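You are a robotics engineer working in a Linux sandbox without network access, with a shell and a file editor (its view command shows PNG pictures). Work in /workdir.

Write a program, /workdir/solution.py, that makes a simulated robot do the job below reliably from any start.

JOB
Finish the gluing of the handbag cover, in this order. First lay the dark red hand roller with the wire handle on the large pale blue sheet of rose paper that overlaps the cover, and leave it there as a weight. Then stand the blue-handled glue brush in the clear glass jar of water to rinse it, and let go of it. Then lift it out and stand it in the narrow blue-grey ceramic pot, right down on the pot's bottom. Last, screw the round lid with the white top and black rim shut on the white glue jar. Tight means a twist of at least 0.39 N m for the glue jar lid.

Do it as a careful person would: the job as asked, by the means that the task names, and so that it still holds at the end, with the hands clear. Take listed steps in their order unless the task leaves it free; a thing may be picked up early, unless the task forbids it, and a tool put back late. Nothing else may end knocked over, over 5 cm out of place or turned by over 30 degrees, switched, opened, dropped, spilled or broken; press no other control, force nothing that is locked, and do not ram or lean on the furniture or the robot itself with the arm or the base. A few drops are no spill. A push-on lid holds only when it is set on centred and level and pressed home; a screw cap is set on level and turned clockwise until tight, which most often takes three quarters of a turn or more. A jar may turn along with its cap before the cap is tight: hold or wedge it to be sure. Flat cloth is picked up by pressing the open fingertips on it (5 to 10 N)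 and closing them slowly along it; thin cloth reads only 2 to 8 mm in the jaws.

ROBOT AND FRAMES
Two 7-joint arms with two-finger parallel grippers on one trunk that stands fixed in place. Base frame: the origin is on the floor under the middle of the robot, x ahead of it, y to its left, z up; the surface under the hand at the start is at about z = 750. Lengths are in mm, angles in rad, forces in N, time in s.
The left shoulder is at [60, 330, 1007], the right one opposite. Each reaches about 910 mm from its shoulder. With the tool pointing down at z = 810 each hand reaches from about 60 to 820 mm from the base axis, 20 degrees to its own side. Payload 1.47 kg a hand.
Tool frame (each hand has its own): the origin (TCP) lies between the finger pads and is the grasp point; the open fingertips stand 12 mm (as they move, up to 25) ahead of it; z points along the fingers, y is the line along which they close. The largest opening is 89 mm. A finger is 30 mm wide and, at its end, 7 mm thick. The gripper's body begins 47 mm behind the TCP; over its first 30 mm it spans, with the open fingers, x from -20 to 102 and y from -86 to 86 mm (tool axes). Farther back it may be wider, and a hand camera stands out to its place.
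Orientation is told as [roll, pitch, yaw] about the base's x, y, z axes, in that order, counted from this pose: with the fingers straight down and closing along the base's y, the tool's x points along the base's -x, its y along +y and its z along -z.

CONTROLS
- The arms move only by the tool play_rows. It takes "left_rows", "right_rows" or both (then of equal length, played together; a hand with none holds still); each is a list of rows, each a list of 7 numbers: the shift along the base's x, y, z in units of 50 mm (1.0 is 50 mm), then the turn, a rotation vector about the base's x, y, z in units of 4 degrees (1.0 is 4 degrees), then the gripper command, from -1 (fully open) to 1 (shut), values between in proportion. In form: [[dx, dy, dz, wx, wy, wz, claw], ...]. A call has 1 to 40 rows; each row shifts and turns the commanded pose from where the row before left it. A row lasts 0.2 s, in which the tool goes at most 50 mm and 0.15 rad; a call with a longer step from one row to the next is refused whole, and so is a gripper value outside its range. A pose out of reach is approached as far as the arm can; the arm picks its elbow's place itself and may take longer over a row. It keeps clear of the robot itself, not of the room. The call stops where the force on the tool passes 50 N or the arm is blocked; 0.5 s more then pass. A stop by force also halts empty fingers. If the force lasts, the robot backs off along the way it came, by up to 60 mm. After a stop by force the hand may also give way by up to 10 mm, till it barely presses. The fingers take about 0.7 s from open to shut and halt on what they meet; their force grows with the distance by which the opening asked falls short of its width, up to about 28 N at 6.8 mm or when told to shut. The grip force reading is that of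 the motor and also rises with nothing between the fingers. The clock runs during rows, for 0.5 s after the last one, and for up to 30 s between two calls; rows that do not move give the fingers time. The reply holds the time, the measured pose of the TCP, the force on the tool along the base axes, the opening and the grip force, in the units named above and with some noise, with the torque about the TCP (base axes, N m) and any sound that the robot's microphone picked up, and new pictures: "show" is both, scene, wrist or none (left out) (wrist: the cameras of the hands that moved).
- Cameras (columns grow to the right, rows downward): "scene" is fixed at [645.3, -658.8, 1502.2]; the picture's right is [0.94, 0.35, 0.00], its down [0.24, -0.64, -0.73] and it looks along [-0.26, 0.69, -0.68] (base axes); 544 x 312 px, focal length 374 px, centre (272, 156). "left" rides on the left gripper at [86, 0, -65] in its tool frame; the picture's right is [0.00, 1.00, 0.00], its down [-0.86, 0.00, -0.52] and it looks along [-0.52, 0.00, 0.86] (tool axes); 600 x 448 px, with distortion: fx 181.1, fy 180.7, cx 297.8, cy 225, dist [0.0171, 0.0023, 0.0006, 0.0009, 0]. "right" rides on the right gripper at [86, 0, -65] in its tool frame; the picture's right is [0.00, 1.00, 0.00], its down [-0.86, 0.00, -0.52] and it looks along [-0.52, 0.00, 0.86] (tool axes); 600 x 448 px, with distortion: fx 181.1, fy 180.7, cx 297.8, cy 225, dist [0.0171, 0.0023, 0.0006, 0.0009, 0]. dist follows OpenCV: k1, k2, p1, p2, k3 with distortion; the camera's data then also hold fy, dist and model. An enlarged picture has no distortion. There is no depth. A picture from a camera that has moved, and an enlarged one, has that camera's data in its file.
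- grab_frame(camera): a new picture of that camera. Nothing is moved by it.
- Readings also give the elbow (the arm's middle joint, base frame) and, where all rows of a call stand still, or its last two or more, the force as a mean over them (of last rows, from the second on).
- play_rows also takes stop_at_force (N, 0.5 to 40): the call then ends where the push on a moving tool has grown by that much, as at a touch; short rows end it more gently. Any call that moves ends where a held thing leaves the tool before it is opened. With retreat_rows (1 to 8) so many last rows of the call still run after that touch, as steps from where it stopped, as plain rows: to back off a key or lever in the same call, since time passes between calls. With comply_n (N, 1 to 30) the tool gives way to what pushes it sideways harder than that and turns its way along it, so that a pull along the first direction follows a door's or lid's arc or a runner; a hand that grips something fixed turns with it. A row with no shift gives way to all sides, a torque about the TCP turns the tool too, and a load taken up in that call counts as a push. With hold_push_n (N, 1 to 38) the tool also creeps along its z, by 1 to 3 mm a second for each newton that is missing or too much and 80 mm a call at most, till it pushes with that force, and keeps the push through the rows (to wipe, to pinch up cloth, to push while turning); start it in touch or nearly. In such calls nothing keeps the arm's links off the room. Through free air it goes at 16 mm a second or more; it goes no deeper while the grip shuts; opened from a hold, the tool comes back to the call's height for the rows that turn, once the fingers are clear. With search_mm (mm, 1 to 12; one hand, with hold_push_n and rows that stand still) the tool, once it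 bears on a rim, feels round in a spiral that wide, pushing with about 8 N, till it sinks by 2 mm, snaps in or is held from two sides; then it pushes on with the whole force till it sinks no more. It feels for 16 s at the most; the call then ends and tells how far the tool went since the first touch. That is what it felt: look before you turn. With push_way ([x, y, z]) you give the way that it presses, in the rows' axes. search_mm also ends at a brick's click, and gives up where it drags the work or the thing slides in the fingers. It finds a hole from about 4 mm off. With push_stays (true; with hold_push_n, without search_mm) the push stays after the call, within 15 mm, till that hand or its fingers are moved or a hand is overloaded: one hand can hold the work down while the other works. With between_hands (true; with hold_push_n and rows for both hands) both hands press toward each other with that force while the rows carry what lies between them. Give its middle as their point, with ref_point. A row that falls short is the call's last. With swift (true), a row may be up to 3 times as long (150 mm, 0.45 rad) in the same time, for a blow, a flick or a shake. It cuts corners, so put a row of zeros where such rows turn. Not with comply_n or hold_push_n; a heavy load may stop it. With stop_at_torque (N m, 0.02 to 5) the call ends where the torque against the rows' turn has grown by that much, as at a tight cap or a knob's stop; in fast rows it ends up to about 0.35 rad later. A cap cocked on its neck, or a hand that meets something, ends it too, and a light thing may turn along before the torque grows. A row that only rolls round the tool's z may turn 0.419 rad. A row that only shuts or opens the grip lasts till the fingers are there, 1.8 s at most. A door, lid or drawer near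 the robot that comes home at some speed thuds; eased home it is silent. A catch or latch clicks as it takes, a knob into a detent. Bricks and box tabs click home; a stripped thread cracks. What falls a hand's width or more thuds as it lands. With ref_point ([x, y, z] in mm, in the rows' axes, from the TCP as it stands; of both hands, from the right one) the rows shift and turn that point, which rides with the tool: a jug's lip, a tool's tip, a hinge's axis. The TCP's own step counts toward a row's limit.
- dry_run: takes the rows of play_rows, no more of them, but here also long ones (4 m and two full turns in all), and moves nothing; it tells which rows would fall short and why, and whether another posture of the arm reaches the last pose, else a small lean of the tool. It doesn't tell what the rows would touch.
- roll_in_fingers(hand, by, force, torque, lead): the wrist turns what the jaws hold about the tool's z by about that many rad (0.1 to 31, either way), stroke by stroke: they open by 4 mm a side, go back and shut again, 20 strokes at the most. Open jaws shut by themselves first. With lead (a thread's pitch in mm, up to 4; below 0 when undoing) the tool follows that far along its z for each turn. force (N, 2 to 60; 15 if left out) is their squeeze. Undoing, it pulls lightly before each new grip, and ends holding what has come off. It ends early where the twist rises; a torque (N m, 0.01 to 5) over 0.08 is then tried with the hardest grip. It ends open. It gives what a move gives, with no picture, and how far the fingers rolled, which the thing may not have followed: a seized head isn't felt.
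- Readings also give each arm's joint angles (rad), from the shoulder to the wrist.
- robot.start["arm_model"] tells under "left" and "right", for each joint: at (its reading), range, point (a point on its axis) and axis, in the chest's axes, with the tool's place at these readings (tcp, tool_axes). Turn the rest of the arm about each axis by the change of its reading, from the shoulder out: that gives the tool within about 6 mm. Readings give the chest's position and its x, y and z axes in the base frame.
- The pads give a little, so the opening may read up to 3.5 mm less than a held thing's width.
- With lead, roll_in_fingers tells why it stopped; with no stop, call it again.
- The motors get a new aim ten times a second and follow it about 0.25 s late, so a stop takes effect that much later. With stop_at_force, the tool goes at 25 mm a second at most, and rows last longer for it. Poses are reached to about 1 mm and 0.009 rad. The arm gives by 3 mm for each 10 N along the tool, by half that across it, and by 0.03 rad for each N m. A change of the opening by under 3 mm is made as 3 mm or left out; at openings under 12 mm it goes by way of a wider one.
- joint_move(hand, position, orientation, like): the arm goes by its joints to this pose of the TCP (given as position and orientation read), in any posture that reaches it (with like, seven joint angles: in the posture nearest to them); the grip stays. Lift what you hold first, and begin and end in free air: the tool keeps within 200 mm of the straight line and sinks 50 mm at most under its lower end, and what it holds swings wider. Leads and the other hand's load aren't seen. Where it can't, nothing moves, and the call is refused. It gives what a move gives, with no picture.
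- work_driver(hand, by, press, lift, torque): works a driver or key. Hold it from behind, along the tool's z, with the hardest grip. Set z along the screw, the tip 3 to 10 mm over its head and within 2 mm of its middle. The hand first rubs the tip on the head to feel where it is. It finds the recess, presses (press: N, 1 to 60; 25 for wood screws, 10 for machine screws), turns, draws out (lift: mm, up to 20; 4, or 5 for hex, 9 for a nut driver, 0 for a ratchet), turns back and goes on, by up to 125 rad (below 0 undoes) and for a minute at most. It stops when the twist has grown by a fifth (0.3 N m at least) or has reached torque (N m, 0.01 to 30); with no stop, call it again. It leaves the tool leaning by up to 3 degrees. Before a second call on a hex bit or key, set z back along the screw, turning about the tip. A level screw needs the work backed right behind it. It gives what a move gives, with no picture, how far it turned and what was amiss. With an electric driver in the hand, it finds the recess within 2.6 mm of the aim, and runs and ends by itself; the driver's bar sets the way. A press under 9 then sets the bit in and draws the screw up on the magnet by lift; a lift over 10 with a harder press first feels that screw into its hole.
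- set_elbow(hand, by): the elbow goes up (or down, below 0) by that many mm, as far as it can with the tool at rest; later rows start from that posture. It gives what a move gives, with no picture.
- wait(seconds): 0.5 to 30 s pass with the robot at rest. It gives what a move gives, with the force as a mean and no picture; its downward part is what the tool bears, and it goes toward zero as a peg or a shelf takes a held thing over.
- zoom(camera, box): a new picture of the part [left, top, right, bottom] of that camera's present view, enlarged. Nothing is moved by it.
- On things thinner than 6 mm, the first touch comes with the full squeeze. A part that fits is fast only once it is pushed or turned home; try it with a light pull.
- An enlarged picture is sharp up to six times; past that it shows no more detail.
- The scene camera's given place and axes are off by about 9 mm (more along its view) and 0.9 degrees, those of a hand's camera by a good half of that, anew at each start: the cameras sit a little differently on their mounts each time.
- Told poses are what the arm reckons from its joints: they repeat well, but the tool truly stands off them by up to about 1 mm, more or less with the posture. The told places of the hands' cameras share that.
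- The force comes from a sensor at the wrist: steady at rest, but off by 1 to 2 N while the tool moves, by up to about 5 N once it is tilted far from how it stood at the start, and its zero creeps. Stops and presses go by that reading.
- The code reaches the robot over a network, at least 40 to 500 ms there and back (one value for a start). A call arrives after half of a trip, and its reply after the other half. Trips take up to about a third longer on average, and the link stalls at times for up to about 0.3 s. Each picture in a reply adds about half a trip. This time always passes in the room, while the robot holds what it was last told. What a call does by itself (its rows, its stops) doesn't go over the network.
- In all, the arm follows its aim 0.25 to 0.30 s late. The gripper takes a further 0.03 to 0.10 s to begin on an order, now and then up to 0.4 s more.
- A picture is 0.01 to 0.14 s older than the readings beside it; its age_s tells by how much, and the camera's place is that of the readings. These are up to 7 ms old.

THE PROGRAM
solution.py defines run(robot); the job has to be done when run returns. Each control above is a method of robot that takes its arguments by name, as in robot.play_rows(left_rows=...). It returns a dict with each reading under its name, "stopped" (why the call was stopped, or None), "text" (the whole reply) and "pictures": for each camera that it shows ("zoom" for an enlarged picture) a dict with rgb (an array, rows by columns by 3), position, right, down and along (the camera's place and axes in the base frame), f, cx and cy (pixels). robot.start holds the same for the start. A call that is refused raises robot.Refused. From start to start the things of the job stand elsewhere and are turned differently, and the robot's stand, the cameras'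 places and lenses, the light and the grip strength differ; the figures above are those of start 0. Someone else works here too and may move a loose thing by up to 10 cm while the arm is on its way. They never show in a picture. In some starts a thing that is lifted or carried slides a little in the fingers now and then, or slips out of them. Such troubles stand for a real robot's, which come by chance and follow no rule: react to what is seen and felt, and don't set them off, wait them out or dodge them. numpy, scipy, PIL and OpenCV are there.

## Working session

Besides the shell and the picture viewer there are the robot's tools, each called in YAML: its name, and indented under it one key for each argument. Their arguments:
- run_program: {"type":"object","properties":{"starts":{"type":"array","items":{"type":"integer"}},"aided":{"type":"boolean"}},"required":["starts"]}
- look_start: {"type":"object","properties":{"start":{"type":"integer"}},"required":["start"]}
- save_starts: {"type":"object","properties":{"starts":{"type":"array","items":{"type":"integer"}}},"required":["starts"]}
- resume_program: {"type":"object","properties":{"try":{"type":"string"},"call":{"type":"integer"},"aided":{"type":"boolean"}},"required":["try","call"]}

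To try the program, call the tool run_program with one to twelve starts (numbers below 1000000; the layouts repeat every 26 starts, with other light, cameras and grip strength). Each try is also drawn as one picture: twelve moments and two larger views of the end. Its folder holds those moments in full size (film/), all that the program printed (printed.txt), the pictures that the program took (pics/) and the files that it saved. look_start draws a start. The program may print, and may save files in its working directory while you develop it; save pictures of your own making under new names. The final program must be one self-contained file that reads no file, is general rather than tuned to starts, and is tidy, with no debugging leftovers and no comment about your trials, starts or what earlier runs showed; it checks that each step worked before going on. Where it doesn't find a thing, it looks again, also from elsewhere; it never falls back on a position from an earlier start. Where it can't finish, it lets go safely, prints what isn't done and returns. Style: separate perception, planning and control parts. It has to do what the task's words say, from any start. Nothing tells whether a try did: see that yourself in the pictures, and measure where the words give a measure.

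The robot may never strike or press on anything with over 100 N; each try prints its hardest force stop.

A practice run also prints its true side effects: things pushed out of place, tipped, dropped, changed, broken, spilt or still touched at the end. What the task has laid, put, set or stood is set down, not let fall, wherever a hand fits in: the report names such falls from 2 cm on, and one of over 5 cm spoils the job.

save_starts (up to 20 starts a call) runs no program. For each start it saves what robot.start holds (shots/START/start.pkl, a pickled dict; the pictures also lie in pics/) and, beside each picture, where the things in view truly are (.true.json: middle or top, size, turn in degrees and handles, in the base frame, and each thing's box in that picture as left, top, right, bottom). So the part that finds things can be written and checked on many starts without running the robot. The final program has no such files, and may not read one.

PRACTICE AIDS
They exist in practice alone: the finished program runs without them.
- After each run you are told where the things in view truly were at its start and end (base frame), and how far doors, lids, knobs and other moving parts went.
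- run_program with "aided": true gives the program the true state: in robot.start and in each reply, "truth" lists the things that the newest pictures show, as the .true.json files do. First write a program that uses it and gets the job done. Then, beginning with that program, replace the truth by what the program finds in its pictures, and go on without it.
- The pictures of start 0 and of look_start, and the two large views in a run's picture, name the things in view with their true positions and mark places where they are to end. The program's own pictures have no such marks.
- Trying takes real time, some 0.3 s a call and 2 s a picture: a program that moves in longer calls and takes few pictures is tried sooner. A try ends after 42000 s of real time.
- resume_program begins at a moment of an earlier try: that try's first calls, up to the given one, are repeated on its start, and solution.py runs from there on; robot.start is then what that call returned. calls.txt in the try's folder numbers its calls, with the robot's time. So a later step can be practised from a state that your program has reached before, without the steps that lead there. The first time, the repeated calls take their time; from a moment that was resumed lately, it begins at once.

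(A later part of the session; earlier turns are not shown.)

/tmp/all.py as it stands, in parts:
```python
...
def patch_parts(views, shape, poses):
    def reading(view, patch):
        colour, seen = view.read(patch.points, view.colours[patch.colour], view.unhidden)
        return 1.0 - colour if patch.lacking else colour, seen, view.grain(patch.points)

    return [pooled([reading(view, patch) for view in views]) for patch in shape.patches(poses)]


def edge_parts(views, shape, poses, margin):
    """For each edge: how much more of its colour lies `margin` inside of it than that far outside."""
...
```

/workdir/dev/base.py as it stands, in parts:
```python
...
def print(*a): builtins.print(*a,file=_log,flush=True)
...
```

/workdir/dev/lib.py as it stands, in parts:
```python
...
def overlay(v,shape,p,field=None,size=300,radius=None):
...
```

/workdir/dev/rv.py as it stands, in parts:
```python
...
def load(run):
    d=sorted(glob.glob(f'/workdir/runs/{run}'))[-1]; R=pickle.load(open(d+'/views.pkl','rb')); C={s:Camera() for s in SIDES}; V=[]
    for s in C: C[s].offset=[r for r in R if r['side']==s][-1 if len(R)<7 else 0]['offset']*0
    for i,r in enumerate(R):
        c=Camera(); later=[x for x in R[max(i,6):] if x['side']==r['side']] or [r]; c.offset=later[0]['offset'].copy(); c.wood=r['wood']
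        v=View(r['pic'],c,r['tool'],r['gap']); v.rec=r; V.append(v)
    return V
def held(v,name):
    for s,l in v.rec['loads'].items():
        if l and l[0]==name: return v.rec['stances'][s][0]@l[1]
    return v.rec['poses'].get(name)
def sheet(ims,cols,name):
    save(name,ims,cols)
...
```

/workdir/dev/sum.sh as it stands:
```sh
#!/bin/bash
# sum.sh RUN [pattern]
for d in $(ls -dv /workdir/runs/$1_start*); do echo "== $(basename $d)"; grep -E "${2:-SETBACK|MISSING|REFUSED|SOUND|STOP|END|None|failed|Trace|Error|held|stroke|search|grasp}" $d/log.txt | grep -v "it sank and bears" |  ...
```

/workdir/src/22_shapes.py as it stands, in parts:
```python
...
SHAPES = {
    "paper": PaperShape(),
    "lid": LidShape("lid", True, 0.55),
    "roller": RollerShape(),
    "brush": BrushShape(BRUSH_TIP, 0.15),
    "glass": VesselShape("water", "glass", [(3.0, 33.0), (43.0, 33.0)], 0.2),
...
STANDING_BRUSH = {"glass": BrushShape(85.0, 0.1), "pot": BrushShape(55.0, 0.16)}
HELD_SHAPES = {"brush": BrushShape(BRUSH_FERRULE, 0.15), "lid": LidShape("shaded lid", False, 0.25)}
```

run_program:
  starts: [32,33,34,36,37,53,30,31]
  aided: true

```text
start 32: the program ran to its end; ended at 577 s after 315 calls; force stops 0; side effects: none; picture: runs/012_start32/film.png
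truly, at the start (base frame, mm): brayer middle [647.0, -40.0, 753.0], turned -78.0 degrees; rose paper middle [668.0, 197.0, 751.0], its own corners [[552.0, 253.0, 750.0], [577.0, 107.0, 750.0], [784.0, 142.0, 750.0], [759.0, 288.0, 751.0]], 100% lying open; glue brush middle [370.0, -47.0, 757.0], turned 0.0 degrees; rinse jar top [375.0, 269.0, 755.0], turned 128.0 degrees; brush pot top [494.0, -360.0, 755.0], turned -95.0 degrees; glue jar middle [359.0, -245.0, 787.0], turned 144.0 degrees; brush pot middle [494.0, -360.0, 792.0], turned -95.0 degrees; bone folder middle [585.0, -234.0, 753.0], turned -76.0 degrees; eraser middle [645.0, -355.0, 756.0], turned -20.0 degrees; card tag middle [615.0, -435.0, 750.0], turned -84.0 degrees; rinsing jar middle [375.0, 269.0, 797.0], turned 128.0 degrees; rubber stamp middle [690.0, -275.0, 763.0], turned -78.0 degrees; ink dauber middle [680.0, -190.0, 783.0], turned -90.0 degrees; card tag middle [620.0, -515.0, 750.0], turned -94.0 degrees; rubber stamp middle [755.0, -295.0, 763.0], turned -98.0 degrees; green card leaf middle [760.0, -472.0, 764.0], turned to 158.0 degrees (shut 180.0, open 0.0)
truly, at the end (base frame, mm): brayer middle [654.0, 195.0, 754.0], turned -80.0 degrees; rose paper middle [668.0, 197.0, 751.0], its own corners [[552.0, 252.0, 750.0], [577.0, 106.0, 750.0], [784.0, 142.0, 750.0], [759.0, 288.0, 751.0]], 100% lying open; glue brush middle [501.0, -375.0, 842.0], turned 30.0 degrees; rinse jar top [375.0, 269.0, 755.0], turned 128.0 degrees; brush pot top [494.0, -360.0, 755.0], turned -95.0 degrees; glue jar middle [358.0, -246.0, 787.0], turned 145.0 degrees; glue jar lid middle [358.0, -246.0, 820.0], turned 94.0 degrees; brush pot middle [494.0, -360.0, 792.0], turned -95.0 degrees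; rinsing jar middle [375.0, 269.0, 797.0], turned 128.0 degrees
truly, parts that move: green card leaf turns from 180 (shut) to 0 (open) degrees: 158 at the start, 158 to 158 on the way, 158 at the end; handbag cover spine turns from 90 (shut) to 0 (open) degrees: -0.4 at the start, -0.4 to -0.4 on the way, -0.4 at the end; brayer roller turns from 0 (shut) to 360 (open) degrees: 0 at the start, -9.5 to 0 on the way, -3 at the end; handbag cover back panel turns from 90 (shut) to 0 (open) degrees: -7.8 at the start, -7.8 to -7.8 on the way, -7.8 at the end; handbag cover flap turns from 90 (shut) to 0 (open) degrees: 90.3 at the start, 90.3 to 90.3 on the way, 90.3 at the end; handbag cover top strip turns from 90 (shut) to 0 (open) degrees: 97.9 at the start, 97.9 to 97.9 on the way, 97.9 at the end
The job is done.

start 33: the program ran to its end; ended at 496 s after 228 calls; force stops 0; side effects: none; picture: runs/012_start33/film.png
truly, at the start (base frame, mm): brayer middle [597.0, -40.0, 753.0], turned -78.0 degrees; rose paper middle [618.0, 197.0, 751.0], its own corners [[502.0, 253.0, 750.0], [527.0, 107.0, 750.0], [734.0, 142.0, 750.0], [709.0, 288.0, 751.0]], 100% lying open; glue brush middle [320.0, -47.0, 757.0], turned 0.0 degrees; rinse jar top [328.0, 144.0, 755.0], turned -124.0 degrees; brush pot top [315.0, -394.0, 755.0], turned -100.0 degrees; glue jar middle [472.0, -59.0, 787.0], turned -75.0 degrees; rinsing jar middle [328.0, 144.0, 797.0], turned -124.0 degrees; bone folder middle [535.0, -234.0, 753.0], turned -76.0 degrees; brush pot middle [315.0, -394.0, 792.0], turned -100.0 degrees; handbag cover middle [641.0, 225.0, 750.0], turned -80.0 degrees; ink dauber middle [630.0, -190.0, 783.0], turned -90.0 degrees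; handbag cover spine middle [630.0, 288.0, 751.0], turned to -0.4 degrees (shut 90.0, open 0.0); eraser middle [595.0, -355.0, 756.0], turned -20.0 degrees; rubber stamp middle [640.0, -275.0, 763.0], turned -78.0 degrees; brayer roller middle [647.0, -29.0, 761.0], turned to 0.0 degrees (shut 0.0, open 360.0); handbag cover back panel middle [619.0, 347.0, 757.0], turned to -7.8 degrees (shut 90.0, open 0.0)
truly, at the end (base frame, mm): brayer middle [603.0, 195.0, 754.0], turned -79.0 degrees; rose paper middle [618.0, 197.0, 751.0], its own corners [[502.0, 252.0, 750.0], [527.0, 107.0, 750.0], [734.0, 142.0, 750.0], [709.0, 288.0, 751.0]], 100% lying open; glue brush middle [313.0, -410.0, 843.0], turned -4.0 degrees; rinse jar top [328.0, 144.0, 755.0], turned -124.0 degrees; brush pot top [315.0, -394.0, 755.0], turned -100.0 degrees; glue jar middle [471.0, -59.0, 787.0], turned -75.0 degrees; brush pot middle [315.0, -394.0, 792.0], turned -100.0 degrees
truly, parts that move: handbag cover spine turns from 90 (shut) to 0 (open) degrees: -0.4 at the start, -0.4 to -0.4 on the way, -0.4 at the end; brayer roller turns from 0 (shut) to 360 (open) degrees: 0 at the start, -7.6 to 0 on the way, -3.8 at the end; handbag cover back panel turns from 90 (shut) to 0 (open) degrees: -7.8 at the start, -7.8 to -7.8 on the way, -7.8 at the end; handbag cover top strip turns from 90 (shut) to 0 (open) degrees: 97.9 at the start, 97.9 to 97.9 on the way, 97.9 at the end; handbag cover flap turns from 90 (shut) to 0 (open) degrees: 90.3 at the start, 90.3 to 90.3 on the way, 90.3 at the end; green card leaf turns from 180 (shut) to 0 (open) degrees: 158 at the start, 158 to 158 on the way, 158 at the end
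The job is done.

start 34: the program ran to its end; ended at 439 s after 221 calls; force stops 0; side effects: none; picture: runs/012_start34/film.png
truly, at the start (base frame, mm): brayer middle [597.0, -90.0, 753.0], turned -78.0 degrees; rose paper middle [618.0, 147.0, 751.0], its own corners [[502.0, 203.0, 750.0], [527.0, 57.0, 750.0], [734.0, 92.0, 750.0], [709.0, 238.0, 751.0]], 100% lying open; glue brush middle [320.0, -97.0, 757.0], turned 0.0 degrees; rinse jar top [313.0, 122.0, 755.0], turned -159.0 degrees; brush pot top [468.0, -107.0, 755.0], turned -51.0 degrees; glue jar middle [403.0, -370.0, 787.0], turned -32.0 degrees; rinsing jar middle [313.0, 122.0, 797.0], turned -159.0 degrees; brush pot middle [468.0, -107.0, 792.0], turned -51.0 degrees; bone folder middle [535.0, -284.0, 753.0], turned -76.0 degrees; brayer roller middle [647.0, -79.0, 761.0], turned to 0.0 degrees (shut 0.0, open 360.0); handbag cover middle [641.0, 175.0, 750.0], turned -80.0 degrees; ink dauber middle [630.0, -240.0, 783.0], turned -90.0 degrees; eraser middle [595.0, -405.0, 756.0], turned -20.0 degrees; rubber stamp middle [640.0, -325.0, 763.0], turned -78.0 degrees; handbag cover spine middle [630.0, 238.0, 751.0], turned to -0.4 degrees (shut 90.0, open 0.0); card tag middle [565.0, -485.0, 750.0], turned -84.0 degrees
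truly, at the end (base frame, mm): brayer middle [604.0, 143.0, 754.0], turned -78.0 degrees; rose paper middle [618.0, 147.0, 751.0], its own corners [[502.0, 202.0, 750.0], [527.0, 57.0, 750.0], [734.0, 92.0, 750.0], [709.0, 238.0, 751.0]], 100% lying open; glue brush middle [484.0, -104.0, 842.0], turned 101.0 degrees; rinse jar top [313.0, 122.0, 755.0], turned -159.0 degrees; brush pot top [468.0, -107.0, 755.0], turned -51.0 degrees; glue jar middle [404.0, -370.0, 787.0], turned -32.0 degrees; glue jar lid middle [404.0, -370.0, 820.0], turned 130.0 degrees
truly, parts that move: brayer roller turns from 0 (shut) to 360 (open) degrees: 0 at the start, -8.1 to 0 on the way, -8 at the end; handbag cover spine turns from 90 (shut) to 0 (open) degrees: -0.4 at the start, -0.4 to -0.4 on the way, -0.4 at the end; handbag cover back panel turns from 90 (shut) to 0 (open) degrees: -7.8 at the start, -7.8 to -7.8 on the way, -7.8 at the end; handbag cover top strip turns from 90 (shut) to 0 (open) degrees: 97.9 at the start, 97.9 to 97.9 on the way, 97.9 at the end; handbag cover flap turns from 90 (shut) to 0 (open) degrees: 90.3 at the start, 90.3 to 90.3 on the way, 90.3 at the end; green card leaf turns from 180 (shut) to 0 (open) degrees: 158 at the start, 158 to 158 on the way, 158 at the end
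The job is done.

start 36: the program ran to its end; ended at 485 s after 245 calls; force stops 0; side effects: none; picture: runs/012_start36/film.png
truly, at the start (base frame, mm): brayer middle [597.0, -40.0, 753.0], turned -78.0 degrees; rose paper middle [618.0, 197.0, 751.0], its own corners [[502.0, 253.0, 750.0], [527.0, 107.0, 750.0], [734.0, 142.0, 750.0], [709.0, 288.0, 751.0]], 100% lying open; glue brush middle [320.0, -47.0, 757.0], turned 0.0 degrees; rinse jar top [391.0, 120.0, 755.0], turned 161.0 degrees; glue jar middle [397.0, -259.0, 787.0], turned 53.0 degrees; rinsing jar middle [391.0, 120.0, 797.0], turned 161.0 degrees; brush pot middle [401.0, -346.0, 792.0], turned 4.0 degrees; bone folder middle [535.0, -234.0, 753.0], turned -76.0 degrees; eraser middle [595.0, -355.0, 756.0], turned -20.0 degrees; ink dauber middle [630.0, -190.0, 783.0], turned -90.0 degrees; card tag middle [565.0, -435.0, 750.0], turned -84.0 degrees; rubber stamp middle [640.0, -275.0, 763.0], turned -78.0 degrees; brayer roller middle [647.0, -29.0, 761.0], turned to 0.0 degrees (shut 0.0, open 360.0); handbag cover middle [641.0, 225.0, 750.0], turned -80.0 degrees
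truly, at the end (base frame, mm): brayer middle [595.0, 192.0, 754.0], turned -79.0 degrees; rose paper middle [618.0, 197.0, 751.0], its own corners [[502.0, 252.0, 750.0], [527.0, 106.0, 750.0], [734.0, 142.0, 750.0], [709.0, 288.0, 751.0]], 100% lying open; glue brush middle [404.0, -362.0, 841.0], turned 13.0 degrees; rinse jar top [391.0, 120.0, 755.0], turned 160.0 degrees; brush pot top [401.0, -346.0, 755.0], turned 4.0 degrees; glue jar middle [396.0, -259.0, 787.0], turned 54.0 degrees; brush pot middle [401.0, -346.0, 792.0], turned 4.0 degrees; glue jar lid middle [396.0, -259.0, 820.0], turned 158.0 degrees
truly, parts that move: brayer roller turns from 0 (shut) to 360 (open) degrees: 0 at the start, -18.7 to 0 on the way, -18.7 at the end; handbag cover spine turns from 90 (shut) to 0 (open) degrees: -0.4 at the start, -0.4 to -0.3 on the way, -0.3 at the end; handbag cover back panel turns from 90 (shut) to 0 (open) degrees: -7.8 at the start, -7.9 to -7.8 on the way, -7.9 at the end; handbag cover top strip turns from 90 (shut) to 0 (open) degrees: 97.9 at the start, 97.9 to 97.9 on the way, 97.9 at the end; handbag cover flap turns from 90 (shut) to 0 (open) degrees: 90.3 at the start, 90.3 to 90.3 on the way, 90.3 at the end; green card leaf turns from 180 (shut) to 0 (open) degrees: 158 at the start, 158 to 158 on the way, 158 at the end
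The job is done.

start 37: the program ran to its end; ended at 937 s after 442 calls; force stops 0; side effects: none; picture: runs/012_start37/film.png
truly, at the start (base frame, mm): brayer middle [547.0, -90.0, 753.0], turned -78.0 degrees; rose paper middle [568.0, 147.0, 751.0], its own corners [[452.0, 203.0, 750.0], [477.0, 57.0, 750.0], [684.0, 92.0, 750.0], [659.0, 238.0, 751.0]], 100% lying open; glue brush middle [270.0, -97.0, 757.0], turned 0.0 degrees; rinse jar top [358.0, 186.0, 755.0], turned 29.0 degrees; brush pot top [382.0, -109.0, 755.0], turned 0.0 degrees; glue jar middle [249.0, -235.0, 787.0], turned -7.0 degrees; brush pot middle [382.0, -109.0, 792.0], turned 0.0 degrees; bone folder middle [485.0, -284.0, 753.0], turned -76.0 degrees; ink dauber middle [580.0, -240.0, 783.0], turned -90.0 degrees; rinsing jar middle [358.0, 186.0, 797.0], turned 29.0 degrees; rubber stamp middle [590.0, -325.0, 763.0], turned -78.0 degrees; eraser middle [545.0, -405.0, 756.0], turned -20.0 degrees; brayer roller middle [597.0, -79.0, 761.0], turned to 0.0 degrees (shut 0.0, open 360.0); glue jar lid middle [660.0, -164.0, 756.0], turned -90.0 degrees; rubber stamp middle [655.0, -345.0, 763.0], turned -98.0 degrees; card tag middle [515.0, -485.0, 750.0], turned -84.0 degrees
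truly, at the end (base frame, mm): brayer middle [555.0, 145.0, 754.0], turned -78.0 degrees; rose paper middle [568.0, 147.0, 751.0], its own corners [[453.0, 202.0, 750.0], [477.0, 56.0, 750.0], [684.0, 92.0, 750.0], [659.0, 238.0, 751.0]], 100% lying open; glue brush middle [397.0, -102.0, 842.0], turned 100.0 degrees; rinse jar top [356.0, 186.0, 755.0], turned 25.0 degrees; brush pot top [382.0, -109.0, 755.0], turned 0.0 degrees; glue jar middle [247.0, -237.0, 787.0], turned -12.0 degrees; glue jar lid middle [247.0, -237.0, 820.0], turned 60.0 degrees
truly, parts that move: brayer roller turns from 0 (shut) to 360 (open) degrees: 0 at the start, -17.7 to 0 on the way, -12.1 at the end; handbag cover spine turns from 90 (shut) to 0 (open) degrees: -0.4 at the start, -0.4 to -0.4 on the way, -0.4 at the end; handbag cover back panel turns from 90 (shut) to 0 (open) degrees: -7.8 at the start, -7.8 to -7.8 on the way, -7.8 at the end; handbag cover top strip turns from 90 (shut) to 0 (open) degrees: 97.9 at the start, 97.9 to 97.9 on the way, 97.9 at the end; handbag cover flap turns from 90 (shut) to 0 (open) degrees: 90.3 at the start, 90.3 to 90.3 on the way, 90.3 at the end
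Setback: the brush does not get down into the glass.
Setback: the brush does not get down into the glass.
Setback: the brush does not get down into the glass.
Setback: there is no free way to carry the jar.
The job is done.

start 53: the program ran to its end; ended at 427 s after 226 calls; force stops 0; side effects: none; picture: runs/012_start53/film.png
truly, at the start (base frame, mm): brayer middle [597.0, -90.0, 753.0], turned -78.0 degrees; rose paper middle [618.0, 147.0, 751.0], its own corners [[502.0, 203.0, 750.0], [527.0, 57.0, 750.0], [734.0, 92.0, 750.0], [709.0, 238.0, 751.0]], 100% lying open; glue brush middle [320.0, -97.0, 757.0], turned 0.0 degrees; rinse jar top [283.0, 65.0, 755.0], turned -108.0 degrees; brush pot top [405.0, -177.0, 755.0], turned -35.0 degrees; glue jar middle [443.0, 36.0, 787.0], turned 103.0 degrees; brush pot middle [405.0, -177.0, 792.0], turned -35.0 degrees; rinsing jar middle [283.0, 65.0, 797.0], turned -108.0 degrees; bone folder middle [535.0, -284.0, 753.0], turned -76.0 degrees; ink dauber middle [630.0, -240.0, 783.0], turned -90.0 degrees; handbag cover middle [641.0, 175.0, 750.0], turned -80.0 degrees; handbag cover spine middle [630.0, 238.0, 751.0], turned to -0.4 degrees (shut 90.0, open 0.0); handbag cover back panel middle [619.0, 297.0, 757.0], turned to -7.8 degrees (shut 90.0, open 0.0); brayer roller middle [647.0, -79.0, 761.0], turned to 0.0 degrees (shut 0.0, open 360.0); rubber stamp middle [640.0, -325.0, 763.0], turned -78.0 degrees; eraser middle [595.0, -405.0, 756.0], turned -20.0 degrees
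truly, at the end (base frame, mm): brayer middle [604.0, 145.0, 754.0], turned -79.0 degrees; rose paper middle [618.0, 147.0, 751.0], its own corners [[502.0, 202.0, 750.0], [527.0, 57.0, 750.0], [734.0, 92.0, 750.0], [709.0, 238.0, 751.0]], 100% lying open; glue brush middle [399.0, -193.0, 842.0], turned -18.0 degrees; rinse jar top [283.0, 65.0, 755.0], turned -108.0 degrees; brush pot top [405.0, -177.0, 755.0], turned -35.0 degrees; glue jar middle [443.0, 37.0, 787.0], turned 103.0 degrees
truly, parts that move: handbag cover spine turns from 90 (shut) to 0 (open) degrees: -0.4 at the start, -0.4 to -0.4 on the way, -0.4 at the end; handbag cover back panel turns from 90 (shut) to 0 (open) degrees: -7.8 at the start, -7.8 to -7.8 on the way, -7.8 at the end; brayer roller turns from 0 (shut) to 360 (open) degrees: 0 at the start, -8.2 to 0 on the way, -4.8 at the end; handbag cover top strip turns from 90 (shut) to 0 (open) degrees: 97.9 at the start, 97.9 to 97.9 on the way, 97.9 at the end; handbag cover flap turns from 90 (shut) to 0 (open) degrees: 90.3 at the start, 90.3 to 90.3 on the way, 90.3 at the end
The job is done.

start 30: the program ran to its end; ended at 443 s after 224 calls; force stops 0; side effects: none; picture: runs/012_start30/film.png
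truly, at the start (base frame, mm): brayer middle [597.0, 10.0, 753.0], turned -78.0 degrees; rose paper middle [618.0, 247.0, 751.0], its own corners [[502.0, 303.0, 750.0], [527.0, 157.0, 750.0], [734.0, 192.0, 750.0], [709.0, 338.0, 751.0]], 100% lying open; glue brush middle [320.0, 3.0, 757.0], turned 0.0 degrees; rinse jar top [380.0, 205.0, 755.0], turned -51.0 degrees; brush pot top [445.0, -350.0, 755.0], turned -29.0 degrees; glue jar middle [313.0, -166.0, 787.0], turned -110.0 degrees; rinsing jar middle [380.0, 205.0, 797.0], turned -51.0 degrees; bone folder middle [535.0, -184.0, 753.0], turned -76.0 degrees; brush pot middle [445.0, -350.0, 792.0], turned -29.0 degrees; ink dauber middle [630.0, -140.0, 783.0], turned -90.0 degrees; rubber stamp middle [640.0, -225.0, 763.0], turned -78.0 degrees; eraser middle [595.0, -305.0, 756.0], turned -20.0 degrees; card tag middle [565.0, -385.0, 750.0], turned -84.0 degrees; rubber stamp middle [705.0, -245.0, 763.0], turned -98.0 degrees; brayer roller middle [647.0, 21.0, 761.0], turned to 0.0 degrees (shut 0.0, open 360.0); glue jar lid middle [710.0, -64.0, 756.0], turned -90.0 degrees
truly, at the end (base frame, mm): brayer middle [603.0, 245.0, 754.0], turned -80.0 degrees; rose paper middle [618.0, 248.0, 751.0], its own corners [[502.0, 303.0, 750.0], [527.0, 157.0, 750.0], [734.0, 192.0, 750.0], [709.0, 338.0, 751.0]], 100% lying open; glue brush middle [451.0, -365.0, 842.0], turned 31.0 degrees; rinse jar top [380.0, 205.0, 755.0], turned -51.0 degrees; brush pot top [445.0, -350.0, 755.0], turned -29.0 degrees; glue jar middle [312.0, -166.0, 787.0], turned -109.0 degrees; brush pot middle [445.0, -350.0, 792.0], turned -29.0 degrees
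truly, parts that move: brayer roller turns from 0 (shut) to 360 (open) degrees: 0 at the start, -5.5 to 0 on the way, -5 at the end; handbag cover spine turns from 90 (shut) to 0 (open) degrees: -0.4 at the start, -0.4 to -0.3 on the way, -0.3 at the end; handbag cover back panel turns from 90 (shut) to 0 (open) degrees: -7.8 at the start, -7.9 to -7.8 on the way, -7.9 at the end; green card leaf turns from 180 (shut) to 0 (open) degrees: 158 at the start, 158 to 158 on the way, 158 at the end; handbag cover flap turns from 90 (shut) to 0 (open) degrees: 90.3 at the start, 90.3 to 90.3 on the way, 90.3 at the end; handbag cover top strip turns from 90 (shut) to 0 (open) degrees: 97.9 at the start, 97.9 to 97.9 on the way, 97.9 at the end
The job is done.

start 31: the program ran to its end; ended at 436 s after 225 calls; force stops 0; side effects: none; picture: runs/012_start31/film.png
truly, at the start (base frame, mm): brayer middle [597.0, 10.0, 753.0], turned -78.0 degrees; rose paper middle [618.0, 247.0, 751.0], its own corners [[502.0, 303.0, 750.0], [527.0, 157.0, 750.0], [734.0, 192.0, 750.0], [709.0, 338.0, 751.0]], 100% lying open; glue brush middle [320.0, 3.0, 757.0], turned 0.0 degrees; rinse jar top [378.0, 300.0, 755.0], turned 6.0 degrees; brush pot top [342.0, -288.0, 755.0], turned 111.0 degrees; glue jar middle [319.0, -175.0, 787.0], turned 9.0 degrees; brush pot middle [342.0, -288.0, 792.0], turned 111.0 degrees; bone folder middle [535.0, -184.0, 753.0], turned -76.0 degrees; ink dauber middle [630.0, -140.0, 783.0], turned -90.0 degrees; rinsing jar middle [378.0, 300.0, 797.0], turned 6.0 degrees; rubber stamp middle [640.0, -225.0, 763.0], turned -78.0 degrees; eraser middle [595.0, -305.0, 756.0], turned -20.0 degrees; brayer roller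 middle [647.0, 21.0, 761.0], turned to 0.0 degrees (shut 0.0, open 360.0); card tag middle [565.0, -385.0, 750.0], turned -84.0 degrees; handbag cover middle [641.0, 275.0, 750.0], turned -80.0 degrees; rubber stamp middle [705.0, -245.0, 763.0], turned -98.0 degrees
truly, at the end (base frame, mm): brayer middle [605.0, 245.0, 754.0], turned -78.0 degrees; rose paper middle [618.0, 247.0, 751.0], its own corners [[502.0, 302.0, 750.0], [527.0, 157.0, 750.0], [734.0, 192.0, 750.0], [709.0, 338.0, 751.0]], 100% lying open; glue brush middle [355.0, -298.0, 842.0], turned 54.0 degrees; rinse jar top [378.0, 300.0, 755.0], turned 6.0 degrees; brush pot top [342.0, -288.0, 755.0], turned 111.0 degrees; glue jar middle [319.0, -176.0, 787.0], turned 9.0 degrees; rinsing jar middle [378.0, 300.0, 797.0], turned 6.0 degrees; brush pot middle [342.0, -288.0, 792.0], turned 111.0 degrees
truly, parts that move: brayer roller turns from 0 (shut) to 360 (open) degrees: 0 at the start, -8.3 to 0 on the way, -8 at the end; handbag cover spine turns from 90 (shut) to 0 (open) degrees: -0.4 at the start, -0.4 to -0.4 on the way, -0.4 at the end; handbag cover back panel turns from 90 (shut) to 0 (open) degrees: -7.8 at the start, -7.8 to -7.8 on the way, -7.8 at the end; green card leaf turns from 180 (shut) to 0 (open) degrees: 158 at the start, 158 to 158 on the way, 158 at the end; handbag cover flap turns from 90 (shut) to 0 (open) degrees: 90.3 at the start, 90.3 to 90.3 on the way, 90.3 at the end; handbag cover top strip turns from 90 (shut) to 0 (open) degrees: 97.9 at the start, 97.9 to 97.9 on the way, 97.9 at the end
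The job is done.
```

```bash
cd /workdir; dev/sum.sh 012 "SETBACK|MISSING|REFUSED|SOUND|STOP|END|failed|Trace|moved ([1-9][0-9]|[7-9])" 150; echo; grep -v stroke runs/012_start37/log.txt | sed -n '9,200p' | grep -vE "survey|review (glass|pot|roller)" | cut -c1-150 | head -75
```

```text
== 012_start30
146  review brush v [23, 25] moved 17.4 m7.30 err[ 1.  -1.2 -0.5] [426.6 201.7 879.1] az176/31.1
220  review brush v [41, 43] moved 21.0 m2.48 err[ 1.2 -0.9 -2.4] [ 459.6 -378.3  893.2] az121/15.1
443 END calls 224 views 63 real 827s
== 012_start31
145  review brush v [23, 25] moved 17.0 m6.94 err[-0.1  1.1  0.3] [413.4 329.7 880. ] az-139/30.8
216  review brush v [41, 43] moved 16.3 m4.84 err[0.7 0.8 1.2] [ 366.4 -304.9  897.2] az144/13.7
436 END calls 225 views 63 real 847s
== 012_start32
161  review brush v [23, 25] moved 17.0 m6.70 err[-0.5 -0.8  0.1] [417.2 286.4 879.7] az-159/31.0
242  review brush v [43, 45] moved 20.8 m4.09 err[ 0.9 -0.4 -0.5] [ 508.7 -387.4  895.3] az120/14.3
577 END calls 315 views 65 real 1087s
== 012_start33
160  review brush v [23, 25] moved 17.0 m5.69 err[-0.1  0.6  0.4] [372.  156.8 881. ] az-161/31.0
240  review brush v [41, 43] moved 15.1 m1.08 err[-0.7  0.3 -0.7] [ 311.8 -419.7  896.8] az87/10.4
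496 END calls 228 views 63 real 920s
== 012_start34
150  review brush v [23, 25] moved 20.6 m5.96 err[-0.3  0.2  0.6] [352.  144.9 880.3] az-149/30.8
216  review brush v [41, 43] moved 16.7 m1.51 err[ 0.8  1.3 -1.4] [ 496.9 -100.3  894.7] az-169/12.9
439 END calls 221 views 63 real 824s
== 012_start36
73  review roller v [9] moved 8.5 m5.00 err[0.3 0.5 4.4] 
154  review brush v [23, 25] moved 18.5 m6.31 err[ 0.2 -2.1 -2.5] [436.5 122.9 877.2] az-174/30.8
200  review brush v [32, 34] moved 7.5 m1.25 err[ 4.4 -1.1  5.6] [440.6 122.5 885.3] az-177/30.6
202  review brush v [35, 37] moved 7.6 m7.10 err[ 0.2 -1.5 -0.8] [436.6 122.7 878.8] az-176/30.9
229  review brush v [41, 43] moved 27.4 m0.93 err[-1.8 -0.5 -3.4] [ 407.9 -381.5  889.4] az107/20.9
485 END calls 245 views 63 real 917s
== 012_start37
138  review glass v [22] moved 29.9 m2.97 err[10.1 30.1  0.5] 
168 SETBACK the brush does not get down into the glass call 90
293  review glass v [50] moved 21.7 m3.26 err[ 3.7 23.2  0.5] 
318 SETBACK the brush does not get down into the glass call 157
438  review glass v [78] moved 24.6 m3.12 err[ 7.2 26.3  0.5] 
464 SETBACK the brush does not get down into the glass call 223
597  review brush v [107, 109] moved 18.8 m4.98 err[ 0.9 -0.9  0.1] [398.6 204.6 879.7] az-154/30.9
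672  review brush v [127, 129] moved 20.9 m1.77 err[-1.8 -1.2 -0.6] [ 408.8 -100.9  895.2] az-170/14.3
855 SETBACK there is no free way to carry the jar call 408
937 END calls 442 views 155 real 1722s
== 012_start53
149  review brush v [23, 25] moved 19.0 m1.28 err[-1.9 -0.1 -0.1] [280.6  18.6 880.7] az89/30.6
214  review brush v [41, 43] moved 21.5 m3.39 err[-1.7 -2.7 -1.5] [ 393.7 -207.6  894.6] az73/12.9
427 END calls 226 views 63 real 826s

69  feel True off [ 1.3 -0.5 -4.5] F [0.1 0.5 0.3]
103 TAKE brush left [ 267.6 -146.8  779.1] az-91/15.0 cost 2.6 call 48 (16s)
124  review brush v [16] moved 3.6 m2.75 err[0.9 0.9 0.3] [ 270.1 -151.6  759.7] az89/87.5
125  review brush v [17] moved 0.4 m3.15 err[1.3 0.6 0.3] [ 270.4 -151.9  759.7] az89/87.5
129  feel True off [-0.4 -0.1 -3.9] F [ 0.3 -0.1  0. ]
131  grasp brush gap 9.3 F [ 0.4  0.6 -0.2] 27.7
131 CARRY brush [356.2 173.9 896.7] az-100/85.2 top 1017 cost 1.8 call 57
138  held brush v [18, 20] m1.21 shift [-3.6  0.3  1.5] turn [0.  0.8 0.1] err[-0.  -0.4  0.1] > err[ 0.2 -1.5  3.8]
138 CARRY brush [369.9 204.1 893. ] az-80/86.0 top 1042 cost 1.1 call 63
142  held brush v [23, 25] m1.66 shift [-0.4  0.4  1.1] turn [ 0.  -0.5  0. ] err[ 0.7 -1.6  3. ] > err[ 1.4 -3.1  3.2]
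147  feel True off [ 0.   0.5 66.6] F [ 0.  -0.3 -0.2]
149 CARRY brush [369.5 206.4 892.9] az-80/85.5 top 1038 cost 1.0 call 72
152  held brush v [28, 30] m2.00 shift [-1.7  0.1  2.1] turn [0.  4.5 0.1] err[ 1.3 -7.5  2. ] > err[ 1.2 -5.5  5. ]
156  feel True off [-0.2 -0.4 69.2] F [ 0.  -0.3  0.1]
158 CARRY brush [368.5 209.  889.5] az-80/90.0 top 1037 cost 1.6 call 81
161  held brush v [33, 35] m1.95 shift [-1.3 -0.4  2.1] turn [-0.1  1.6 -0.2] err[ 2.  -6.5  4.7] > err[ 1.5 -7.2  6.4]
167  feel True off [ 0.2 -0.3 45.8] F [ 0.  -0.1 -0.2]
168 SETBACK the brush does not get down into the glass call 90
226  feel False off [-0.8  0.7  2.4] F [ 0.2  0.5 -0.6]
260 TAKE brush left [ 268.2 -144.8  779.1] az-91/15.0 cost 2.6 call 115 (7s)
278  review brush v [44] moved 4.3 m2.80 err[1.6 0.3 0.3] [ 271.1 -150.1  759.7] az89/87.5
279  review brush v [45] moved 0.6 m3.00 err[ 1.6 -0.3  0.3] [ 271.1 -150.7  759.7] az89/87.5
283  feel True off [ 0.  -0.2 -3.6] F [ 0.3  0.3 -0.1]
286  grasp brush gap 9.3 F [ 0.2 -0.3 -0.4] 28.1
286 CARRY brush [356.3 176.2 896.3] az-100/86.1 top 1016 cost 1.8 call 124
293  held brush v [46, 48] m2.37 shift [-5.8  0.7  1.5] turn [ 0.1 -0.8  0.3] err[-0.4 -0.4  0.2] > err[ 0.1 -3.3  5.7]
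293 CARRY brush [363.  199.5 890.8] az-80/85.3 top 1042 cost 1.2 call 130
297  held brush v [51, 53] m2.38 shift [ 1.   0.  -1.6] turn [-0.   1.2 -0. ] err[ 1.5 -3.2  5.1] > err[ 1.  -0.5  4.6]
301  feel True off [-0.1 -0.2 91.9] F [-0.1 -0.1 -0.1]
302 CARRY brush [363.2 198.  891.3] az-80/86.5 top 1036 cost 1.2 call 139
304  held brush v [56, 58] m2.52 shift [-0.2  0.2 -0.5] turn [0.  4.1 0.2] err[ 1.2 -3.5  3.2] > err[0.8 0.7 4.7]
308  feel True off [ 0.3 -0.4 92.5] F [ 0.3 -0.2 -0.2]
310 CARRY brush [363.  197.7 889.7] az-80/90.5 top 1036 cost 1.6 call 148
312  held brush v [61, 63] m2.67 shift [-1.2 -0.4  0.1] turn [-0.   2.7 -0. ] err[ 1.3 -2.5  4.1] > err[ 0.4 -0.3  6.1]
317  feel True off [-0.9 -0.4 92.8] F [-0.1 -0.1 -0.1]
318 SETBACK the brush does not get down into the glass call 157
367  feel False off [-0.9  0.   3.2] F [ 0.   0.2 -0.7]
402 TAKE brush left [ 268.8 -143.   779.1] az-91/15.0 cost 2.6 call 181 (9s)
423  review brush v [72] moved 4.2 m2.68 err[1.3 0.6 0.3] [ 270.8 -148.9  759.7] az88/87.5
424  review brush v [73] moved 1.4 m2.92 err[ 1.6 -0.7  0.3] [ 271.3 -150.1  759.7] az89/87.5
428  feel True off [ 0.6  0.  -3.6] F [ 0.1 -0.1  0.2]
431  grasp brush gap 9.3 F [ 0.2  0.1 -0.5] 27.6
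431 CARRY brush [355.7 173.8 896.2] az-100/85.4 top 1016 cost 1.8 call 190
438  held brush v [74, 76] m2.20 shift [-1.8  0.6  1.5] turn [0.  2.  0.2] err[0.4 0.1 1.6] > err[1.2 0.1 3.9]
438 CARRY brush [365.7 199.2 893.8] az-80/87.4 top 1042 cost 1.1 call 196
442  held brush v [79, 81] m2.31 shift [-0.2  0.6  0.8] turn [ 0.  -0.5  0.1] err[ 0.4 -0.5  3.6] > err[ 1.4 -1.6  3.7]
446  feel True off [ 0.6 -0.  91. ] F [-0.3 -0.3  0.1]
447 CARRY brush [365.1 201.  893.8] az-80/86.9 top 1039 cost 1.1 call 205
450  held brush v [84, 86] m2.34 shift [-0.7  0.1  0.4] turn [0.  3.7 0.1] err[ 1.7 -4.   2.9] > err[ 1.3 -1.1  4.8]
454  feel True off [-0.4 -0.6 92.5] F [-0.2  0.1 -0.1]
455 CARRY brush [365.2 205.3 891.7] az-80/90.6 top 1039 cost 1.5 call 214
458  held brush v [89, 91] m2.29 shift [ 0.2 -0.4 -0.4] turn [-0.   1.3 -0.1] err[ 2.1 -4.2  6. ] > err[ 1.4 -2.8  6.2]
463  feel True off [-0.6  0.7 68.8] F [-0.3 -0.1  0.3]
464 SETBACK the brush does not get down into the glass call 223
514  feel False off [-2.3 -0.9  2.1] F [0.2 0.2 0.4]
547 TAKE brush right [ 267.3 -142.5  776. ] az0/0.0 cost 2.5 call 247 (9s)
568  review brush v [100] moved 4.6 m2.08 err[-0.5 -0.6  0.3] [ 267.5 -147.   759.7] az89/87.5
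569  review brush v [101] moved 1.5 m2.37 err[ 0.8 -1.7  0.3] [ 268.4 -148.1  759.7] az89/87.5
573  feel True off [ 0.2  0.1 -3.7] F [ 0.2 -0.2  1.3]
575  grasp brush gap 9.3 F [ 0.6 -0.3  0.7] 27.8
575 CARRY brush [372.8 193.3 897.4] az20/70.3 top 1017 cost 1.5 call 256
584  held brush v [102, 104] m2.05 shift [ 0.3  0.5 -0.3] turn [-0.   1.5  0.5] err[ 2.9 -1.3 -0.3] > err[ 0.8 -1.   0. ]
592  feel True off [ 0.3  0.3 -2.5] F [-1.5  0.   0.6]
597  review brush v [107, 109] moved 18.8 m4.98 err[ 0.9 -0.9  0.1] [398.6 204.6 879.7] az-154/30.9
627 TAKE brush right [391.2 205.3 888.3] az16/29.4 cost 1.6 call 285 (2s)
643  review brush v [116, 118] moved 3.5 m7.52 err[-1.2 -1.3 -3. ] [397.3 203.9 876.2] az-155/31.7
645  review brush v [119, 121] moved 0.9 m7.54 err[-0.5 -1.8 -2.9] [397.7 203.2 876.5] az-155/31.3
649  feel False off [-0.1  0.2 -0.8] F [-0.6 -0.4  0.5]
650  grasp brush gap 9.6 F [-0.7 -0.4  0.6] 28.8
653 CARRY brush [ 381.4 -106.7  903.6] az0/53.8 top 1036 cost 0.5 call 298
659  held brush v [122, 124] m1.32 shift [-4.  -0.6 -3.1] turn [ 0.1  0.9 -0.1] err[ 0.4 -1.5 -2.8] > err[-0.7 -2.2  2.4]
666  feel True off [-0.1 -0.5  0.3] F [-1.3  0.1  1.3]
672  review brush v [127, 129] moved 20.9 m1.77 err[-1.8 -1.2 -0.6] [ 408.8 -100.9  895.2] az-170/14.3
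704 TAKE jar left [ 247.3 -219.8  784.1] az-90/65.0 cost 1.7 call 327 (2s)
719  review jar v [136] moved 5.5 m2.29 err[-0.4 -1.   0. ] 
```

```bash
cd /workdir/dev; cat > t_ph.py <<'E'
from rv import *
ims=[]
def add(v,shape,p,field,label,radius=None):
    for f in (None,field):
        im=overlay(v,shape,p,f,size=260,radius=radius); cv2.putText(im,label,(4,14),0,0.5,(255,255,0),1); ims.append(im)
    print(label,[(round(float(x[0][0]),2),round(float(x[1][0]),2)) for x in patch_parts([v],shape,p[None])+edge_parts([v],shape,p[None],3.0)])
V=load('012_start37')
add(V[22],SHAPES['glass'],held(V[22],'glass'),'glass','37/22',200); add(V[22],SHAPES['glass'],held(V[23],'glass'),'water','37/22',200)
add(V[20],HELD_SHAPES['brush'],held(V[20],'brush'),'handle','37/20')
V=load('012_start33'); 
for i in (41,43): add(V[i],STANDING_BRUSH['pot'],held(V[44],'brush'),'handle',f'33/{i}')
V=load('012_start36'); 
for i in (41,43): add(V[i],STANDING_BRUSH['pot'],held(V[44],'brush'),'handle',f'36/{i}')
sheet(ims,6,'rv')
E
python t_ph.py; cd ..; grep -E "stroke|search|held lid" runs/012_start32/log.txt | cut -c1-230; grep -E "roller" runs/012_start36/log.txt | grep -v survey| cut -c1-130; tail -12 runs/012_start37/log.txt | cut -c1-150; grep -E "jar" runs/012_start37/log.txt | grep -v survey | cut -c1-130
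```

```text
37/22 [(0.87, 1.0), (0.96, 1.0), (0.06, 1.0)]
37/22 [(0.9, 1.0), (0.96, 1.0), (0.69, 1.0)]
37/20 [(0.12, 1.0), (0.04, 1.0)]
33/41 [(0.66, 1.0), (0.16, 1.0)]
33/43 [(0.53, 1.0), (0.41, 1.0)]
36/41 [(0.8, 1.0), (0.46, 1.0)]
36/43 [(0.61, 1.0), (0.06, 1.0)]
325  held lid v [57, 58] m2.98 shift [-1.   0.7  1.2] turn [-0.  -1.3 -0. ] err[ 2.  -0.6  0.3] > err[ 0.6 -0.4 -0.5]
346  search [ 358.5 -246.6  816. ] > [ 359.9 -249.7  816.2]
367  stroke z842.4 gap60.8/64.3 F[-3.3  0.1  4.6] slack -0.05 other -0.17 13:0.09 25:0.11 38:0.14 40:0.16 42:0.13 43:0.15 45:0.17 47:0.16 49:0.18 50:0.17
402  stroke z840.1 gap61.2/64.3 F[-2.9 -0.5  4.2] slack -0.02 other -0.12 2:0.02 4:0.05 6:0.06 8:0.07 10:0.07 12:0.05 14:0.06 16:0.06 18:0.07 20:0.07 22:0.08 24:0.09 26:0.12 28:0.11 30:0.10 32:0.11 34:0.12 36:0.10 38:0.13 40:0.12 
438  stroke z840.3 gap61.6/64.3 F[-3.1 -0.5  3.9] slack -0.02 other -0.12 2:0.06 4:0.06 6:0.06 8:0.07 10:0.07 12:0.08 14:0.09 16:0.07 18:0.07 20:0.07 22:0.10 24:0.10 26:0.10 28:0.11 30:0.12 32:0.11 34:0.11 36:0.11 38:0.12 40:0.13 
475  stroke z842.0 gap61.6/64.3 F[-0.2  0.1  2.7] slack -0.01 other -0.10 2:0.04 4:0.04 6:0.05 8:0.02 10:0.05 12:-0.03 14:0.06 16:0.04 18:0.06 20:0.06 22:0.07 23:0.07 26:0.05 28:0.08 30:0.09 32:0.08 34:0.12 36:0.10 38:0.11 40:0.11
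510  stroke z841.0 gap61.2/64.3 F[-2.8  0.   4. ] slack -0.02 other -0.35 2:0.05 4:0.06 6:0.07 8:0.04 10:0.05 12:0.06 14:0.08 16:0.07 18:0.08 20:0.08 22:0.10 24:0.10 26:0.11 28:0.10 30:0.13 32:0.10 34:0.11 36:0.13 38:0.13 40:0.12 
522  stroke z841.7 gap61.6/64.3 F[1.1 1.7 4.3] slack -0.03 other -0.63 1:0.30 3:0.41 5:0.47 7:0.51 9:0.57
531  stroke z842.0 gap61.2/64.3 F[1.8 1.7 3.5] slack -0.02 other -0.68 1:0.52 3:0.60
38 TAKE roller left [606.2 -37.3 779.7] az12/20.0 cost 1.0 call 16 (1s)
50  review roller v [6] moved 0.4 m5.35 err[-0.8  0.7  0. ] 
52  review roller v [7] moved 0.9 m5.24 err[-0.1  0.2  0. ] 
60  grasp roller gap 11.2 F [-0.6 -0.2 -0.1] 27.8
60 CARRY roller [611.5 196.  780. ] az10/19.9 top 840 cost 0.3 call 25
73  review roller v [9] moved 8.5 m5.00 err[0.3 0.5 4.4] 
777  stroke z841.8 gap60.9/65.2 F[0.1 0.9 3.7] slack -0.01 other -0.03 12:0.07 25:0.02 37:0.05 50:0.02
789  stroke z841.6 gap61.2/65.2 F[0.2 2.5 4.1] slack -0.02 other -0.06 12:0.05 25:0.07 37:0.05 50:0.05
802  stroke z841.7 gap61.5/65.2 F[1.2 2.6 3.3] slack -0.02 other -0.08 12:0.04 25:0.07 37:0.03 50:0.05
814  stroke z842.0 gap61.2/65.2 F[0.2 2.2 3.6] slack -0.02 other -0.09 12:0.05 25:0.03 38:0.03 50:0.01
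828  stroke z841.0 gap61.2/65.2 F[1.2 1.7 6. ] slack -0.02 other -0.26 12:0.06 25:0.06 37:0.03 49:0.18
841  stroke z840.3 gap61.5/64.4 F[2.2 2.2 4.2] slack 0.00 other -0.55 1:0.30 3:0.37 5:0.37 8:0.18 9:0.46 11:0.51 13:0.56
850  stroke z842.4 gap61.5/64.4 F[2.6 1.7 2.8] slack -0.00 other -0.65 1:0.49 3:0.59
855 SETBACK there is no free way to carry the jar call 408
872  feel False off [-0.7 -0.2 -0.1] F [ 0.4  0.1 -0.1]
906 survey v 143 paper 1.6err[-0.3  0.3 -1. ] glass 3.8err[1.2 1.9 0.5] pot 2.5err[-2.6  3.4  0.5] jar 1.3err[-2.5  4.6  0. ] roller 4.3err[-0.9  0.5 
937 survey v 149 paper 1.6err[-0.5  0.8 -1. ] glass 4.0err[0.3 2.1 0.5] pot 2.5err[-1.8  1.9  0.5] jar 1.2err[-0.7  4.9  0. ] roller 3.7err[-1.1  1.2 
937 END calls 442 views 155 real 1722s
704 TAKE jar left [ 247.3 -219.8  784.1] az-90/65.0 cost 1.7 call 327 (2s)
719  review jar v [136] moved 5.5 m2.29 err[-0.4 -1.   0. ] 
721  review jar v [137] moved 0.2 m2.33 err[-0.6 -1.1  0. ] 
726  grasp jar gap 65.2 F [ 0.4  0.5 -0.2] 28.0
726 CARRY jar [ 276.1 -196.4  782.9] az-45/65.1 top 878 cost 1.1 call 335
733  review jar v [138] moved 1.0 m2.34 err[ 1.1 -1.6  0. ] 
855 SETBACK there is no free way to carry the jar call 408
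```

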